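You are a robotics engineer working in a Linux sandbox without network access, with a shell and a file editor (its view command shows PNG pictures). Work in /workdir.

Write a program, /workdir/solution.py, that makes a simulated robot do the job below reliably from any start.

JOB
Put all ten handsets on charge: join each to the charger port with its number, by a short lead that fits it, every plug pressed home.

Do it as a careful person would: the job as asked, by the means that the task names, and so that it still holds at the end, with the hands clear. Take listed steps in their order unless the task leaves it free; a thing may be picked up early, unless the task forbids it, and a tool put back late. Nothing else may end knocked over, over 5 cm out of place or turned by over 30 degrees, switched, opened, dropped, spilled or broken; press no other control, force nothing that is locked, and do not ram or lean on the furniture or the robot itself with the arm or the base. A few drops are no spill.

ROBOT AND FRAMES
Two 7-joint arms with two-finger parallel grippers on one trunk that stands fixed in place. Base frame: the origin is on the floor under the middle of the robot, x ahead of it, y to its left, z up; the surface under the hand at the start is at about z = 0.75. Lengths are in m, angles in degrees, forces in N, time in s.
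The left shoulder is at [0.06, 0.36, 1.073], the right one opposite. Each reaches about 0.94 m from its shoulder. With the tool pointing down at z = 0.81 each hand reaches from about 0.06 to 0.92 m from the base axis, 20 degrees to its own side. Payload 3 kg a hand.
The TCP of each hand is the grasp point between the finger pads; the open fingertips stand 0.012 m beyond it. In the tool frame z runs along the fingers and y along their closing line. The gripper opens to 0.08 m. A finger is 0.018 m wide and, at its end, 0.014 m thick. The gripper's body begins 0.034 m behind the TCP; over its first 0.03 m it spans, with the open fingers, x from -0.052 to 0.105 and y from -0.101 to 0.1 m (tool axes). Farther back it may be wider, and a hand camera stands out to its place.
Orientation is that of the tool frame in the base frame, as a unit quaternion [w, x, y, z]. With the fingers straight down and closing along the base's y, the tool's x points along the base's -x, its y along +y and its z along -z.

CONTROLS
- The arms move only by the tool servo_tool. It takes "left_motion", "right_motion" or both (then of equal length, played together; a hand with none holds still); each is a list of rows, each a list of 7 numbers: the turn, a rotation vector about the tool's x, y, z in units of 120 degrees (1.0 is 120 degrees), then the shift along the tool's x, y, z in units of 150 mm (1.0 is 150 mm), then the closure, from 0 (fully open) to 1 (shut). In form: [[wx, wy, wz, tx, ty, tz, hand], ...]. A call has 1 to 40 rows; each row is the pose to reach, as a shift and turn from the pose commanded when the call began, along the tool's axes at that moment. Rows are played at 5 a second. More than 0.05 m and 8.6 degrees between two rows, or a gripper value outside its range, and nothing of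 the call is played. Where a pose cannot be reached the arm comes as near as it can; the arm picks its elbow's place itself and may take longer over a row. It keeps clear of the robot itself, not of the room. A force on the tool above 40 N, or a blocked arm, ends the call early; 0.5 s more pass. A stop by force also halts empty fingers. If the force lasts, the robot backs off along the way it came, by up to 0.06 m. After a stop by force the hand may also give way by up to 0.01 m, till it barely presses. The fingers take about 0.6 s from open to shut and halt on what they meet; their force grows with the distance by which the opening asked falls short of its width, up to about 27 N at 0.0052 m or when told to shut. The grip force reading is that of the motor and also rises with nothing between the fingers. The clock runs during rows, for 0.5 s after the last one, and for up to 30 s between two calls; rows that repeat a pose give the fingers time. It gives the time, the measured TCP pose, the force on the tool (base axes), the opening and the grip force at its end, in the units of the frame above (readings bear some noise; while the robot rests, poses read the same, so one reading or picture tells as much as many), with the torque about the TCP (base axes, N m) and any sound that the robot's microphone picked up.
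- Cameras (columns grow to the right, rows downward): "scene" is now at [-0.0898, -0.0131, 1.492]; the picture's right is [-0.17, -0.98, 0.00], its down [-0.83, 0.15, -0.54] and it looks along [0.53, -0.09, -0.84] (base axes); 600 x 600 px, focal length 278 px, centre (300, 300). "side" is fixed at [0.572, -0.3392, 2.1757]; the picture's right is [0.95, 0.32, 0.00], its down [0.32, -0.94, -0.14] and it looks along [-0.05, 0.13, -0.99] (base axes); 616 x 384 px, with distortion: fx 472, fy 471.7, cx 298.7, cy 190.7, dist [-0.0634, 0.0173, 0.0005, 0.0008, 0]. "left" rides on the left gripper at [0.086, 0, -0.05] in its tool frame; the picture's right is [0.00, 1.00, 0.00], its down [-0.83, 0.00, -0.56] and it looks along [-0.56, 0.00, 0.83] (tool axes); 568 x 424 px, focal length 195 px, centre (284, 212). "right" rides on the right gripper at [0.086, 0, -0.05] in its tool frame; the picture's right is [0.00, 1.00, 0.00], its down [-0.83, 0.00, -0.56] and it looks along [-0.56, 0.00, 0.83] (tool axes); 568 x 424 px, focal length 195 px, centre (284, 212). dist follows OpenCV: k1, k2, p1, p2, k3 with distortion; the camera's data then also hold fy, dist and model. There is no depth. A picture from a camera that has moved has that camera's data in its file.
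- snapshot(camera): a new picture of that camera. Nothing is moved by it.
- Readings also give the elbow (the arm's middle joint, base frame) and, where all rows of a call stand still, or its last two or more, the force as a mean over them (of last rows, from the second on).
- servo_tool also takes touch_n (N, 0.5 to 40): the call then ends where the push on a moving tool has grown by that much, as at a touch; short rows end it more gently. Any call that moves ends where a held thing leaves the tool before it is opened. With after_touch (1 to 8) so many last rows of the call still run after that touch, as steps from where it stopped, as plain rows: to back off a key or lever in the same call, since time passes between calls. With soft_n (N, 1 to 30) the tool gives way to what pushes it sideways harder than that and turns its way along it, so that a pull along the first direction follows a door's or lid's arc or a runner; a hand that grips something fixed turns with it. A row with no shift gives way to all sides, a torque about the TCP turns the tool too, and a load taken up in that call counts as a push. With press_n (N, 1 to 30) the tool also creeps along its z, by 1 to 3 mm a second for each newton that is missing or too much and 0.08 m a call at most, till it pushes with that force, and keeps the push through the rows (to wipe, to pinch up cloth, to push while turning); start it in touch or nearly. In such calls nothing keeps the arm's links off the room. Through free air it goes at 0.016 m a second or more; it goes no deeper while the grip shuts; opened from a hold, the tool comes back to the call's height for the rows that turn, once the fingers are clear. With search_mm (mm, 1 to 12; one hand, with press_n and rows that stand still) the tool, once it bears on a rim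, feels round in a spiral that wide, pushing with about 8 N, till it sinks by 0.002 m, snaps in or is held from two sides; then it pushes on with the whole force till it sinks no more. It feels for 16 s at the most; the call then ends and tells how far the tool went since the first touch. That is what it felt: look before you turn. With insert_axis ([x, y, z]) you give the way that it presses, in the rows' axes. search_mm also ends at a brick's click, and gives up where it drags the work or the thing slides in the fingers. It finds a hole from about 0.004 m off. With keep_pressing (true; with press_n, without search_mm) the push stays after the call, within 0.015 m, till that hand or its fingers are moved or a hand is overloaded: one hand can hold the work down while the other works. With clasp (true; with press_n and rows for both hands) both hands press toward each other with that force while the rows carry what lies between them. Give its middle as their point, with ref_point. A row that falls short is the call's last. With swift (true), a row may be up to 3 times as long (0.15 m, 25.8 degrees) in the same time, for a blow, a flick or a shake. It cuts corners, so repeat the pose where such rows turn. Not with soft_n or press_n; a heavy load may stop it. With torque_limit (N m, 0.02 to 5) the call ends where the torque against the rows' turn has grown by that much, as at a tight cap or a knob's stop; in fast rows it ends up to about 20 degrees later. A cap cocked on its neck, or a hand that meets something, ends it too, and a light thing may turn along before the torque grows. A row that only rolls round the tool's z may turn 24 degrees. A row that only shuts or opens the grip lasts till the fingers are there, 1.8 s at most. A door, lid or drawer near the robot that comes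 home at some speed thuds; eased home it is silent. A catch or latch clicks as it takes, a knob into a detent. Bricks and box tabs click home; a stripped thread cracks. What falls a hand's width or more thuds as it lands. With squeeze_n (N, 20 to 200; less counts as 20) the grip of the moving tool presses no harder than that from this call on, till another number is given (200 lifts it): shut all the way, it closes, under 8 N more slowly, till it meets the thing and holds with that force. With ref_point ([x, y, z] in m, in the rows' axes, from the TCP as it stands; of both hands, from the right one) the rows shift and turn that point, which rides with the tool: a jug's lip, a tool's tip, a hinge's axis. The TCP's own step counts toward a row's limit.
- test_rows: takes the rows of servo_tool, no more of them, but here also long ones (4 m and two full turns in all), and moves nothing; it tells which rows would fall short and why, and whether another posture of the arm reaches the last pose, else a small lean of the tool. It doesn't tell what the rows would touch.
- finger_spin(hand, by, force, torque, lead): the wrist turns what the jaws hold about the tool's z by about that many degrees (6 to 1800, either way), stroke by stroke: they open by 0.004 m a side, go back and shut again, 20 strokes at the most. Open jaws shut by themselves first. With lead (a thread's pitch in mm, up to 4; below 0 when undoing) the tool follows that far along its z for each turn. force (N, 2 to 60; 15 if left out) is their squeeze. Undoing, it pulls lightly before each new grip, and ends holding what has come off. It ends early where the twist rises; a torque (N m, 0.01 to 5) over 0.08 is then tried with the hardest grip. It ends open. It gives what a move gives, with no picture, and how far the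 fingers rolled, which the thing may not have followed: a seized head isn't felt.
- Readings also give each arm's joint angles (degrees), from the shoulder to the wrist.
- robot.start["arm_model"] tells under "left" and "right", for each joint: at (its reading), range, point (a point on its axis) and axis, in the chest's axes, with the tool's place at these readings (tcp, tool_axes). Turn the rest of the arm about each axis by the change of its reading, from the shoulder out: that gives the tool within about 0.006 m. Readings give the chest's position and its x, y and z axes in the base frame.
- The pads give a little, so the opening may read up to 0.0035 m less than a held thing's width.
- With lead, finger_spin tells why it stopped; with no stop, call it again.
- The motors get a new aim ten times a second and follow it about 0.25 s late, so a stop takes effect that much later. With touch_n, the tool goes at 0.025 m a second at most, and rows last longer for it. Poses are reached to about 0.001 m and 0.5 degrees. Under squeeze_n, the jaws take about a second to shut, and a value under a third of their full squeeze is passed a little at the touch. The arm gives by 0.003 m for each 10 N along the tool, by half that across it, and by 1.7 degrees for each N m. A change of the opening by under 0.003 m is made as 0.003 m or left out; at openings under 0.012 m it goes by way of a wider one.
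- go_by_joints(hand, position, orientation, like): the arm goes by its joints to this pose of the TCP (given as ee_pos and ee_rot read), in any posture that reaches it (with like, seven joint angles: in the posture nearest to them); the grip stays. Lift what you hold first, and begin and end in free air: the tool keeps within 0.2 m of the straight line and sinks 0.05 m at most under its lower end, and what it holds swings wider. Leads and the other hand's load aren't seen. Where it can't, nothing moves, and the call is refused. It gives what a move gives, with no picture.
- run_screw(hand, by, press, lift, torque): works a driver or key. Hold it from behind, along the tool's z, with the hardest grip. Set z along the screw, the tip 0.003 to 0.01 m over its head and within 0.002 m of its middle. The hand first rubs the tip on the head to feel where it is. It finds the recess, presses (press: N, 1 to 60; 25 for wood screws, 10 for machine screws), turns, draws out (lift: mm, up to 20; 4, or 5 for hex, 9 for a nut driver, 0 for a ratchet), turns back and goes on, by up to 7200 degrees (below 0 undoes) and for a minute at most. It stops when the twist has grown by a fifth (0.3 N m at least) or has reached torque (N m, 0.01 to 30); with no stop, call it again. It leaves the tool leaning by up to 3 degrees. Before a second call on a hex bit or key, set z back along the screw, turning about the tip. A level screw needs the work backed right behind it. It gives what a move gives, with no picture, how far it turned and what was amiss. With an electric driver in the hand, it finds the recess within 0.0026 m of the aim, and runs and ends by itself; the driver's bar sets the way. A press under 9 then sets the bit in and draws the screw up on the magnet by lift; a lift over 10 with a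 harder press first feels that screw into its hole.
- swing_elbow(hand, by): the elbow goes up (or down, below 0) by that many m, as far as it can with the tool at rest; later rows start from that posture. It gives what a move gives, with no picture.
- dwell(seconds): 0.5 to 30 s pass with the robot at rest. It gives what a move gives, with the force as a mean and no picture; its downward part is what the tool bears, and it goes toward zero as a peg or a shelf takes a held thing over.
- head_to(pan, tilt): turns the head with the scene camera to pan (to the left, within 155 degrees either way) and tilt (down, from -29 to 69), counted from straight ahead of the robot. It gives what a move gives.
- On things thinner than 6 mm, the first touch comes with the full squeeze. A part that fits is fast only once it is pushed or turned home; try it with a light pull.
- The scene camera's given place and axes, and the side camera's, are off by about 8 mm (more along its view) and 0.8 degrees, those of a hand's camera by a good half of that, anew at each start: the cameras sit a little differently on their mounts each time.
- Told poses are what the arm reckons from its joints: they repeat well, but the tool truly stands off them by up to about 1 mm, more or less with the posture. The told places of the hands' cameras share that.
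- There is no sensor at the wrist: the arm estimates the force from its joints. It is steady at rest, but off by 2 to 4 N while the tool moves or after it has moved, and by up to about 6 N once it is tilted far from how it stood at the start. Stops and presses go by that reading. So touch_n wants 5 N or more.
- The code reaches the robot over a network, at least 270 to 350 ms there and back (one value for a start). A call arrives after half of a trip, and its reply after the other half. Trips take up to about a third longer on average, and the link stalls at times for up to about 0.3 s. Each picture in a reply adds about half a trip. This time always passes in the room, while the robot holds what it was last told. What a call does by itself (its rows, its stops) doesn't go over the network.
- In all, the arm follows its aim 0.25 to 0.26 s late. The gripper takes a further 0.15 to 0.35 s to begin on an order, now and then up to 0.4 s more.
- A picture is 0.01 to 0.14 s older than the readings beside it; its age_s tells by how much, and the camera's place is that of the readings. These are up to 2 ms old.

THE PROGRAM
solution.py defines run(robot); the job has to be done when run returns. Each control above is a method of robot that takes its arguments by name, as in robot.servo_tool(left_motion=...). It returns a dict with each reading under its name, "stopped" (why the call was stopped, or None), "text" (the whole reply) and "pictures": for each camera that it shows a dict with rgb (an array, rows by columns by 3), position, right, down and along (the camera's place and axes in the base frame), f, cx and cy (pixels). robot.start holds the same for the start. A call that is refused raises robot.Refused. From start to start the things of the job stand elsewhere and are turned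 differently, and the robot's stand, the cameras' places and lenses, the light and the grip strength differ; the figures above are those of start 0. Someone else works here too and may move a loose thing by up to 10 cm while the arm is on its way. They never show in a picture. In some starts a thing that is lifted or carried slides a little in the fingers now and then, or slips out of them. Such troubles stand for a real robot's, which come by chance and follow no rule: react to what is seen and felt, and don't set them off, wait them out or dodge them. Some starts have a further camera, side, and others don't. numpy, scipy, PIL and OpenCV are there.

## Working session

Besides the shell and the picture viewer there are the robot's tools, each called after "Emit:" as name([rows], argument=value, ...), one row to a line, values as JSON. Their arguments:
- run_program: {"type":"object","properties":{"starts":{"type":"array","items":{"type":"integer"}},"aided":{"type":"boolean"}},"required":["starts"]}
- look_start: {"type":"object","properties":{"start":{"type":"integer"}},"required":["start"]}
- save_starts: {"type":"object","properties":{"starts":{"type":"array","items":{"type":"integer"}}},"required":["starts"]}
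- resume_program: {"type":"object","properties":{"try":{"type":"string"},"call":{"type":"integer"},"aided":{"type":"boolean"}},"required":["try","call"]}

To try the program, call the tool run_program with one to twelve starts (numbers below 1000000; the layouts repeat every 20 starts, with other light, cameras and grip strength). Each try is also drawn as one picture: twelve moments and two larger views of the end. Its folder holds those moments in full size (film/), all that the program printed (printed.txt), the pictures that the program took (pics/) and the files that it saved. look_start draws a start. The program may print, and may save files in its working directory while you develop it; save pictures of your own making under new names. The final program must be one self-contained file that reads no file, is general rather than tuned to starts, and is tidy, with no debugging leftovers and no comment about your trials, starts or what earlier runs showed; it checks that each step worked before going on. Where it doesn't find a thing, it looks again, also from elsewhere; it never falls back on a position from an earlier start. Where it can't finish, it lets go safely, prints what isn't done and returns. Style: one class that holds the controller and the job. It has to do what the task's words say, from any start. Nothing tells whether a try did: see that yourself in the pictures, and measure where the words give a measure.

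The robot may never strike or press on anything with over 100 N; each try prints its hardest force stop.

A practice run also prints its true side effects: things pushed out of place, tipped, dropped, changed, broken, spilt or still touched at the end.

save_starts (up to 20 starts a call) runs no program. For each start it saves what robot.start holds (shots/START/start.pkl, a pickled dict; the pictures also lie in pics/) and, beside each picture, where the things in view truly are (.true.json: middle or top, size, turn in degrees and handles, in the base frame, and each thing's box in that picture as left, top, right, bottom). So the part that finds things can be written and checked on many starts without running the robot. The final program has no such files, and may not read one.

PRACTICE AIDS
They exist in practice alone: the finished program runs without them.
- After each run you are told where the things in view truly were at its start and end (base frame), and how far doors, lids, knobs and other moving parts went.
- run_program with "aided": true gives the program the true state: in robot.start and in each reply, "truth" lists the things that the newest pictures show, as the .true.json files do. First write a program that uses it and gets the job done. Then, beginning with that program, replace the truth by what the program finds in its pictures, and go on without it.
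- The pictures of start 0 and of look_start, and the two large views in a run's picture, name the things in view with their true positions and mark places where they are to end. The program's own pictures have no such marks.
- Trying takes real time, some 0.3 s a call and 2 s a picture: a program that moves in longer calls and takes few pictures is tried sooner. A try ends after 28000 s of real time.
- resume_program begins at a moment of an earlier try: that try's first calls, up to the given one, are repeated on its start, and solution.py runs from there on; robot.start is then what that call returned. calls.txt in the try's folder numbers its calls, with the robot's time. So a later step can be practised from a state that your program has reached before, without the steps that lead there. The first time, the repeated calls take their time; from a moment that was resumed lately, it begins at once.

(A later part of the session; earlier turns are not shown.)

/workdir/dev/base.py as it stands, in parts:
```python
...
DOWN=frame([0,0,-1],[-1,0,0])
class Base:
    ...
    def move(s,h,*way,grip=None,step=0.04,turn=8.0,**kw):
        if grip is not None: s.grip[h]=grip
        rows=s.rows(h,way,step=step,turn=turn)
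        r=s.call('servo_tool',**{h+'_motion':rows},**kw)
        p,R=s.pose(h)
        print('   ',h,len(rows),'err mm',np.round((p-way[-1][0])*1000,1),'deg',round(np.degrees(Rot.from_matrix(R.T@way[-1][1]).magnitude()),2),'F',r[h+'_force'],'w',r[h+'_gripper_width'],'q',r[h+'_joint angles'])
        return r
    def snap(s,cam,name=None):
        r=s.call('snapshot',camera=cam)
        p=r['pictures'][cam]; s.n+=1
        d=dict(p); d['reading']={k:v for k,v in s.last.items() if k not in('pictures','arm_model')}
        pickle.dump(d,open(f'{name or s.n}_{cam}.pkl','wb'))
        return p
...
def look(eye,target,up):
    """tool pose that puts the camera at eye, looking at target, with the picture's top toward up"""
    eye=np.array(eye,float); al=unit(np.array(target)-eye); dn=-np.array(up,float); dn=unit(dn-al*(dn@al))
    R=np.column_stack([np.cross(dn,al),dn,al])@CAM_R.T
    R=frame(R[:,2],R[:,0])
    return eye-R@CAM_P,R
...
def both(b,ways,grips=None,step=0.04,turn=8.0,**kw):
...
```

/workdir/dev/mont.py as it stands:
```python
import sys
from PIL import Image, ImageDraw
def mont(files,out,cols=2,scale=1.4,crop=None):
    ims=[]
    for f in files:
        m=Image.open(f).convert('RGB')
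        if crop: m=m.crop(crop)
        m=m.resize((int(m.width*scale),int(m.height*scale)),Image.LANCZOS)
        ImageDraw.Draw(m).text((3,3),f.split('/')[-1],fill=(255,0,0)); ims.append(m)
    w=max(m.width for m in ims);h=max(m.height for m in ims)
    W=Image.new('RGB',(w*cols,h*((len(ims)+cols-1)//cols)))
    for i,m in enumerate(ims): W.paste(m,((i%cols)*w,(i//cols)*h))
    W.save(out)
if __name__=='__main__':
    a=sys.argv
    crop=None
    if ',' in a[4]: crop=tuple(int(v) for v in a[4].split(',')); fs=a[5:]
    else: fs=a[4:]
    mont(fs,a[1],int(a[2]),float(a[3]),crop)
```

Emit:
resume_program(try="007_start0", call=40, aided=true)

```text
start 0: the program ran to its end; ended at 109 s after 34 calls; force stops 0; side effects: none; picture: runs/008_start0/film.png
truly, at the start (base frame, m): short white lead middle [0.637, 0.218, 0.752]; wide white plug middle [0.585, 0.145, 0.754], turned -2.0 degrees; narrow white plug middle [0.627, 0.15, 0.753], turned 107.0 degrees; short black lead middle [0.364, -0.5, 0.752]; wide black plug middle [0.348, -0.411, 0.754], turned 87.0 degrees; round-pin black plug middle [0.39, -0.414, 0.754], turned -109.0 degrees; short white lead middle [0.52, 0.238, 0.752]; wide white plug middle [0.5, 0.15, 0.754], turned -89.0 degrees; narrow white plug middle [0.542, 0.151, 0.753], turned 93.0 degrees; short white lead middle [0.38, 0.23, 0.756]; wide white plug middle [0.338, 0.153, 0.754], turned -105.0 degrees; narrow white plug middle [0.378, 0.142, 0.753], turned -79.0 degrees; short black lead middle [0.67, -0.495, 0.752]; wide black plug middle [0.67, -0.404, 0.754], turned 77.0 degrees; round-pin black plug middle [0.711, -0.414, 0.754], turned -118.0 degrees; short white lead middle [0.57, -0.426, 0.752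]
truly, at the end (base frame, m): short white lead middle [0.637, 0.218, 0.752]; wide white plug middle [0.585, 0.145, 0.754], turned -2.0 degrees; narrow white plug middle [0.627, 0.15, 0.753], turned 107.0 degrees; short black lead middle [0.364, -0.5, 0.752]; wide black plug middle [0.348, -0.411, 0.754], turned 87.0 degrees; round-pin black plug middle [0.39, -0.414, 0.754], turned -109.0 degrees; short white lead middle [0.52, 0.238, 0.752]; wide white plug middle [0.5, 0.15, 0.754], turned -89.0 degrees; narrow white plug middle [0.542, 0.151, 0.753], turned 93.0 degrees; short white lead middle [0.616, -0.108, 0.879]; wide white plug middle [0.5, -0.108, 0.797], turned 87.0 degrees; narrow white plug middle [0.652, -0.107, 0.909], turned -92.0 degrees; short black lead middle [0.67, -0.495, 0.752]; wide black plug middle [0.67, -0.404, 0.754], turned 77.0 degrees; round-pin black plug middle [0.711, -0.414, 0.754], turned -118.0 degrees; short white lead middle [0.57, -0.426, 0.752]
lt': 46}
[servo_tool sim 89.2 real 4.2] stopped=None pics=[]
    left 5 err mm [ 0.8 -0.3 -0.1] deg 0.18 F [-0.4, 0.0, -0.1] w 0.036 q [24.1, -25.6, -4.9, 158.7, 59.9, 47.8, -113.4]
[servo_tool sim 93.6 real 8.3] stopped=None pics=[]
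    right 17 err mm [ 0.4 -0.4  0.1] deg 0.48 F [0.6, 1.2, 1.5] w 0.0112 q [26.3, 7.8, -0.8, 124.2, -0.1, 48.2, -63.9]
[snapshot sim None real 1.5] stopped=None pics=['right']
[snapshot sim None real 1.2] stopped=None pics=['scene']
[servo_tool sim 96.4 real 2.7] stopped=None pics=[]
    right 4 err mm [-0.5 -0.4  0.4] deg 0.41 F [1.5, 2.3, 2.1] w 0.0112 q [26.1, 10.9, -0.5, 126.2, 0.1, 42.5, -64.5]
[snapshot sim None real 1.2] stopped=None pics=['right']
   TRUTH {'name': 'wide white plug', 'centre': [0.482, -0.122, 0.79], 'yaw': 90.0, 'tilt': 0}
   TRUTH {'name': 'narrow white plug', 'centre': [0.558, -0.122, 0.926], 'yaw': -90.0, 'tilt': 1}
[servo_tool sim 103.7 real 16.1] stopped=stopped in row 10 (right hand): it sank and bears again, or is held from two sides; the commanded pose is now the measured one pics=[]
joint angles: [25.9, 12.1, -0.2, 126.7, -0.2, 40.5, -64.1]
right_elbow: [0.192, -0.2959, 1.365]
right joints allow a turn about the tool's z of: [190.0, -150.0]
the right tool went since the first touch: [-0.0015, 0.001, -0.0054]
chest position: [0.0, -0.0002, 1.073]
chest axes: [[1.0, 0.0, 0.0], [0.0, 1.0, 0.0], [0.0, 0.0, 1.0]]
head pan, tilt: [-10.0, 57.2]
heard: snap
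stopped in row 10 (right hand): it sank and bears again, or is held from two sides; the commanded pose is now the measured one
[snapshot sim None real 1.4] stopped=None pics=['right']
   TRUTH {'name': 'wide white plug', 'centre': [0.482, -0.122, 0.79], 'yaw': 90.0, 'tilt': 0}
   TRUTH {'name': 'narrow white plug', 'centre': [0.557, -0.12, 0.914], 'yaw': -90.0, 'tilt': 1}
face [ 0.55768004 -0.11970665  0.90200198]
[servo_tool sim 105.7 real 2.9] stopped=None pics=[]
    right 1 err mm [ 0.1  0.1 -0.1] deg 0.0 F [0.8, 1.1, 0.7] w 0.0242 q [26.0, 12.1, -0.2, 126.7, -0.2, 40.5, -64.1]
[servo_tool sim 108.1 real 4.0] stopped=None pics=[]
    right 7 err mm [ 1.1 -0.4  0.5] deg 0.0 F [0.6, -0.5, 0.1] w 0.0242 q [25.4, 1.8, 0.4, 120.6, -0.2, 56.9, -64.2]
[snapshot sim None real 1.1] stopped=None pics=['right']
[snapshot sim None real 1.6] stopped=None pics=['scene']
   TRUTH {'name': 'wide white plug', 'centre': [0.5, -0.107, 0.797], 'yaw': 86.0, 'tilt': 42}
   TRUTH {'name': 'narrow white plug', 'centre': [0.649, -0.109, 0.91], 'yaw': -92.0, 'tilt': 8}
```

```bash
cd /workdir; P=runs/008_start0/pics; grep -e TRUTH -e "err mm" runs/008_start0/printed.txt | cut -c1-140 | head -28;  python3 dev/mont.py tmp/m.png 4 1.4 114,110,454,424 $(ls $P/0*_right.png $P/0*_left.png $P/0*_scene.png | sort -t/ -k4 | sed -n '1,3p;6p;9,20p')
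```

```text
    left 6 err mm [0.4 0.7 0.1] deg 0.35 F [0.7, -3.0, 0.2] w 0.0316 q [59.7, 29.7, -4.7, 126.4, 5.5, 24.4, -5.1]
    left 5 err mm [-0.2  0.1 -0.2] deg 0.26 F [4.4, -2.2, 0.6] w 0.0316 q [60.5, 32.6, -5.2, 125.5, 7.4, 22.2, -6.9]
    left 1 err mm [-0.2 -0.1 -0.2] deg 0.33 F [5.2, -2.6, 1.2] w 0.0062 q [60.6, 32.6, -5.2, 125.5, 7.6, 22.2, -6.5]
   TRUTH {'name': 'wide white plug', 'centre': [0.482, -0.122, 0.79], 'yaw': 90.0, 'tilt': 0}
   TRUTH {'name': 'narrow white plug', 'centre': [0.385, -0.096, 0.756], 'yaw': -146.0, 'tilt': 90}
    left 8 err mm [ 0.1  0.  -0.3] deg 0.2 F [1.3, -1.7, -1.0] w 0.0059 q [53.2, 10.5, -1.1, 133.4, 0.5, 36.0, -38.5]
   TRUTH {'name': 'wide white plug', 'centre': [0.482, -0.122, 0.79], 'yaw': 90.0, 'tilt': 0}
   TRUTH {'name': 'narrow white plug', 'centre': [0.38, -0.063, 0.894], 'yaw': -180.0, 'tilt': 90}
    left 6 err mm [-0.5 -0.3  0.8] deg 0.28 F [-1.1, 0.1, 2.0] w 0.0059 q [36.8, 5.2, 11.4, 135.0, 83.7, 27.8, -115.7]
    right 6 err mm [-0.8  0.4 -1.1] deg 0.51 F [1.5, -0.4, -0.2] w 0.0403 q [26.0, -23.6, -5.8, 154.5, 57.8, 47.8, -20.2]
    right 9 err mm [0.5 0.  1. ] deg 0.38 F [0.6, 1.2, 0.8] w 0.0403 q [30.6, -13.9, -4.4, 153.2, 69.9, 41.9, -29.4]
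    right 4 err mm [-0.9  0.1  0.3] deg 0.4 F [0.9, 1.0, 0.6] w 0.0403 q [31.6, -12.2, -3.6, 153.0, 72.9, 40.1, -31.5]
    right 1 err mm [0.1 1.2 0.5] deg 0.26 F [-0.2, 4.4, 4.2] w 0.0115 q [31.5, -11.9, -3.6, 152.6, 72.3, 40.5, -30.8]
    left 1 err mm [0.3 1.3 1.4] deg 0.57 F [0.4, 0.4, 0.9] w 0.036 q [36.8, 5.0, 11.3, 135.2, 84.2, 27.6, -116.6]
    left 5 err mm [-0.1  0.4 -0.1] deg 0.39 F [-1.1, -1.2, 0.6] w 0.036 q [34.5, -1.1, 9.6, 140.6, 80.7, 30.8, -114.9]
   TRUTH {'name': 'wide white plug', 'centre': [0.482, -0.122, 0.79], 'yaw': 90.0, 'tilt': 0}
   TRUTH {'name': 'narrow white plug', 'centre': [0.42, -0.088, 0.968], 'yaw': -180.0, 'tilt': 46}
    left 5 err mm [ 0.8 -0.3 -0.1] deg 0.18 F [-0.4, 0.0, -0.1] w 0.036 q [24.1, -25.6, -4.9, 158.7, 59.9, 47.8, -113.4]
    right 17 err mm [ 0.4 -0.4  0.1] deg 0.48 F [0.6, 1.2, 1.5] w 0.0112 q [26.3, 7.8, -0.8, 124.2, -0.1, 48.2, -63.9]
    right 4 err mm [-0.5 -0.4  0.4] deg 0.41 F [1.5, 2.3, 2.1] w 0.0112 q [26.1, 10.9, -0.5, 126.2, 0.1, 42.5, -64.5]
   TRUTH {'name': 'wide white plug', 'centre': [0.482, -0.122, 0.79], 'yaw': 90.0, 'tilt': 0}
   TRUTH {'name': 'narrow white plug', 'centre': [0.558, -0.122, 0.926], 'yaw': -90.0, 'tilt': 1}
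   TRUTH {'name': 'wide white plug', 'centre': [0.482, -0.122, 0.79], 'yaw': 90.0, 'tilt': 0}
   TRUTH {'name': 'narrow white plug', 'centre': [0.557, -0.12, 0.914], 'yaw': -90.0, 'tilt': 1}
    right 1 err mm [ 0.1  0.1 -0.1] deg 0.0 F [0.8, 1.1, 0.7] w 0.0242 q [26.0, 12.1, -0.2, 126.7, -0.2, 40.5, -64.1]
    right 7 err mm [ 1.1 -0.4  0.5] deg 0.0 F [0.6, -0.5, 0.1] w 0.0242 q [25.4, 1.8, 0.4, 120.6, -0.2, 56.9, -64.2]
   TRUTH {'name': 'wide white plug', 'centre': [0.5, -0.107, 0.797], 'yaw': 86.0, 'tilt': 42}
   TRUTH {'name': 'narrow white plug', 'centre': [0.649, -0.109, 0.91], 'yaw': -92.0, 'tilt': 8}
```

View /workdir/tmp/m.png

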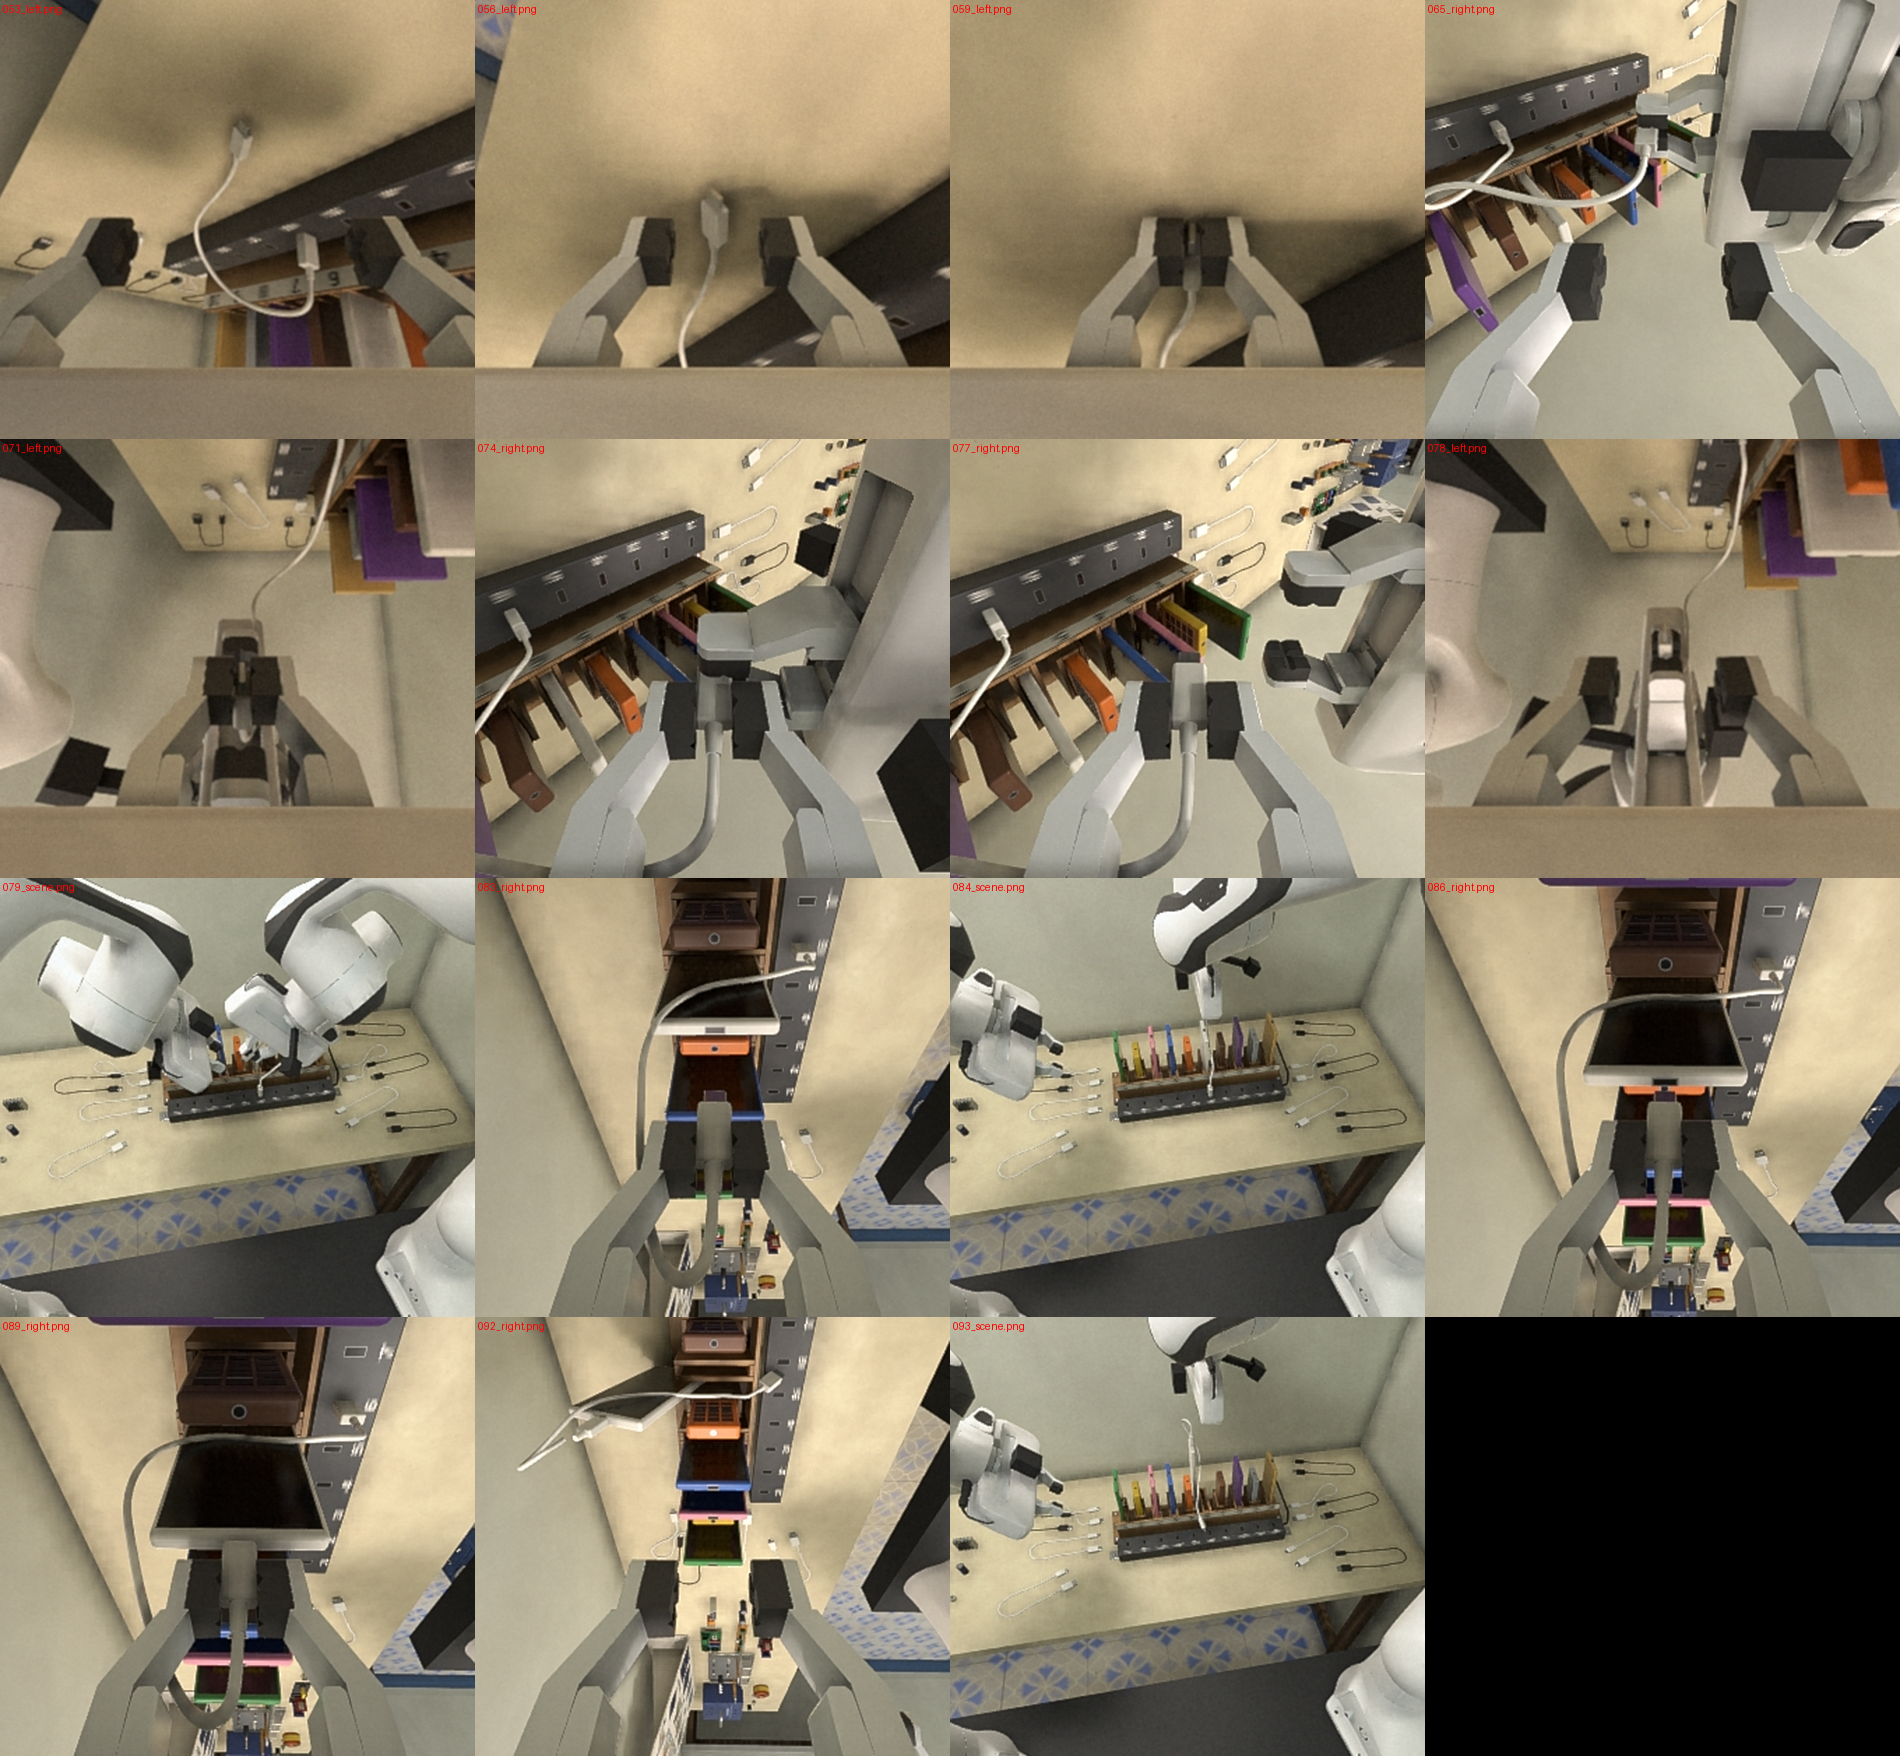

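```bash
cd /workdir; python3 - <<'EOF'
import pickle,numpy as np
for s in range(20):
    d=pickle.load(open(f'shots/{s}/start.pkl','rb'))
    print(s,d['left_ee_pos'],d['right_ee_pos'],d['head pan, tilt'],[(c,round(p['f']),p['rgb'].shape[:2],'D' if 'dist' in p else '') for c,p in d['pictures'].items() if c!='side'])
EOF
cat > dev/e7.py <<'EOF'
def run(robot):
    b=Base(robot)
    park={'left':([0.40,0.30,1.05],DOWN),'right':([0.42,-0.36,1.05],DOWN)}
    both(b,{h:[park[h]] for h in park})
    b.snap('scene')
    for h,sg,y in(('right',-1,-0.40),('left',1,0.12)):
        b.move(h,([0.42,-0.1,1.0],DOWN));b.snap(h)
        b.move(h,look([0.42,-0.1,1.05],[0.47,-0.1,0.75],[-1,0,0]));b.snap(h)
        b.move(h,look([0.40,-0.2,1.05],[0.47,-0.13,0.75],[-1,-1,0]));b.snap(h)
        b.move(h,look([0.40,0.0,1.05],[0.47,-0.07,0.75],[-1,1,0]));b.snap(h)
        b.move(h,look([0.48,-0.1+sg*0.12,1.05],[0.48,-0.1,0.75],[0,sg,0]));b.snap(h)
        b.move(h,look([0.45,y,1.03],[0.45,y,0.75],[0,sg,0]));b.snap(h)
        b.move(h,park[h])
EOF
cat dev/base.py dev/e7.py > solution.py
```

```text
0 [0.5071, 0.1631, 1.0682] [0.4576, -0.2413, 1.0022] [-10.0, 57.2] [('scene', 278, (600, 600), ''), ('right', 195, (424, 568), ''), ('left', 195, (424, 568), '')]
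1 [0.4792, 0.076, 1.0398] [0.5108, -0.3809, 1.0049] [-11.6, 48.6] [('scene', 268, (600, 600), ''), ('right', 195, (424, 568), ''), ('left', 195, (424, 568), '')]
2 [0.5805, 0.252, 1.0747] [0.525, -0.294, 1.0597] [-13.0, 54.7] [('scene', 257, (600, 600), ''), ('right', 195, (424, 568), ''), ('left', 195, (424, 568), '')]
3 [0.6449, 0.1148, 1.0138] [0.4391, -0.3038, 1.028] [-12.5, 45.6] [('scene', 307, (600, 600), ''), ('right', 195, (424, 568), ''), ('left', 195, (424, 568), '')]
4 [0.5806, 0.1804, 1.0467] [0.4833, -0.251, 1.0228] [-13.2, 56.0] [('scene', 227, (600, 600), ''), ('right', 195, (424, 568), ''), ('left', 195, (424, 568), '')]
5 [0.4731, 0.1064, 1.0239] [0.4654, -0.2506, 1.09] [-12.4, 54.4] [('scene', 252, (600, 600), ''), ('right', 195, (424, 568), ''), ('left', 195, (424, 568), '')]
6 [0.6088, 0.1089, 1.0616] [0.5513, -0.3974, 1.0482] [-17.1, 59.4] [('scene', 274, (600, 600), ''), ('right', 195, (424, 568), ''), ('left', 195, (424, 568), '')]
7 [0.5379, 0.0994, 1.04] [0.4353, -0.32, 1.0214] [-10.6, 53.9] [('scene', 305, (600, 600), ''), ('right', 195, (424, 568), ''), ('left', 195, (424, 568), '')]
8 [0.6043, 0.1464, 1.0144] [0.5979, -0.3398, 1.0695] [-13.3, 49.3] [('scene', 224, (600, 600), ''), ('right', 195, (424, 568), ''), ('left', 195, (424, 568), '')]
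9 [0.5218, 0.1541, 1.0933] [0.5674, -0.3077, 1.0985] [-17.5, 53.7] [('scene', 239, (600, 600), ''), ('right', 195, (424, 568), ''), ('left', 195, (424, 568), '')]
10 [0.5947, 0.1166, 1.0334] [0.5884, -0.328, 1.0534] [-12.7, 54.4] [('scene', 259, (600, 600), ''), ('right', 195, (424, 568), ''), ('left', 195, (424, 568), '')]
11 [0.6205, 0.1113, 1.0294] [0.4464, -0.3725, 1.0766] [-17.8, 58.0] [('scene', 295, (600, 600), ''), ('right', 195, (424, 568), ''), ('left', 195, (424, 568), '')]
12 [0.6296, 0.2113, 1.0818] [0.4827, -0.3077, 1.0278] [-9.7, 51.4] [('scene', 252, (600, 600), ''), ('right', 195, (424, 568), ''), ('left', 195, (424, 568), '')]
13 [0.6808, 0.1583, 1.015] [0.4827, -0.3649, 1.0455] [-13.4, 43.6] [('scene', 281, (600, 600), ''), ('right', 195, (424, 568), ''), ('left', 195, (424, 568), '')]
14 [0.4734, 0.1059, 1.0966] [0.4694, -0.2788, 1.0011] [-12.7, 54.9] [('scene', 275, (600, 600), ''), ('right', 195, (424, 568), ''), ('left', 195, (424, 568), '')]
15 [0.6036, 0.1529, 1.0342] [0.5463, -0.4305, 1.0432] [-17.5, 56.5] [('scene', 247, (600, 600), ''), ('right', 195, (424, 568), ''), ('left', 195, (424, 568), '')]
16 [0.59, 0.1966, 1.0585] [0.4738, -0.3025, 1.0393] [-13.2, 48.6] [('scene', 285, (600, 600), ''), ('right', 195, (424, 568), ''), ('left', 195, (424, 568), '')]
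17 [0.4748, 0.0994, 1.0326] [0.5438, -0.3995, 1.0853] [-11.9, 51.9] [('scene', 238, (600, 600), ''), ('right', 195, (424, 568), ''), ('left', 195, (424, 568), '')]
18 [0.6172, 0.0431, 1.0342] [0.4578, -0.3962, 1.0753] [-18.0, 48.1] [('scene', 305, (600, 600), ''), ('right', 195, (424, 568), ''), ('left', 195, (424, 568), '')]
19 [0.4848, 0.1844, 1.0347] [0.5363, -0.2208, 1.0516] [-8.7, 50.3] [('scene', 275, (600, 600), ''), ('right', 195, (424, 568), ''), ('left', 195, (424, 568), '')]
```

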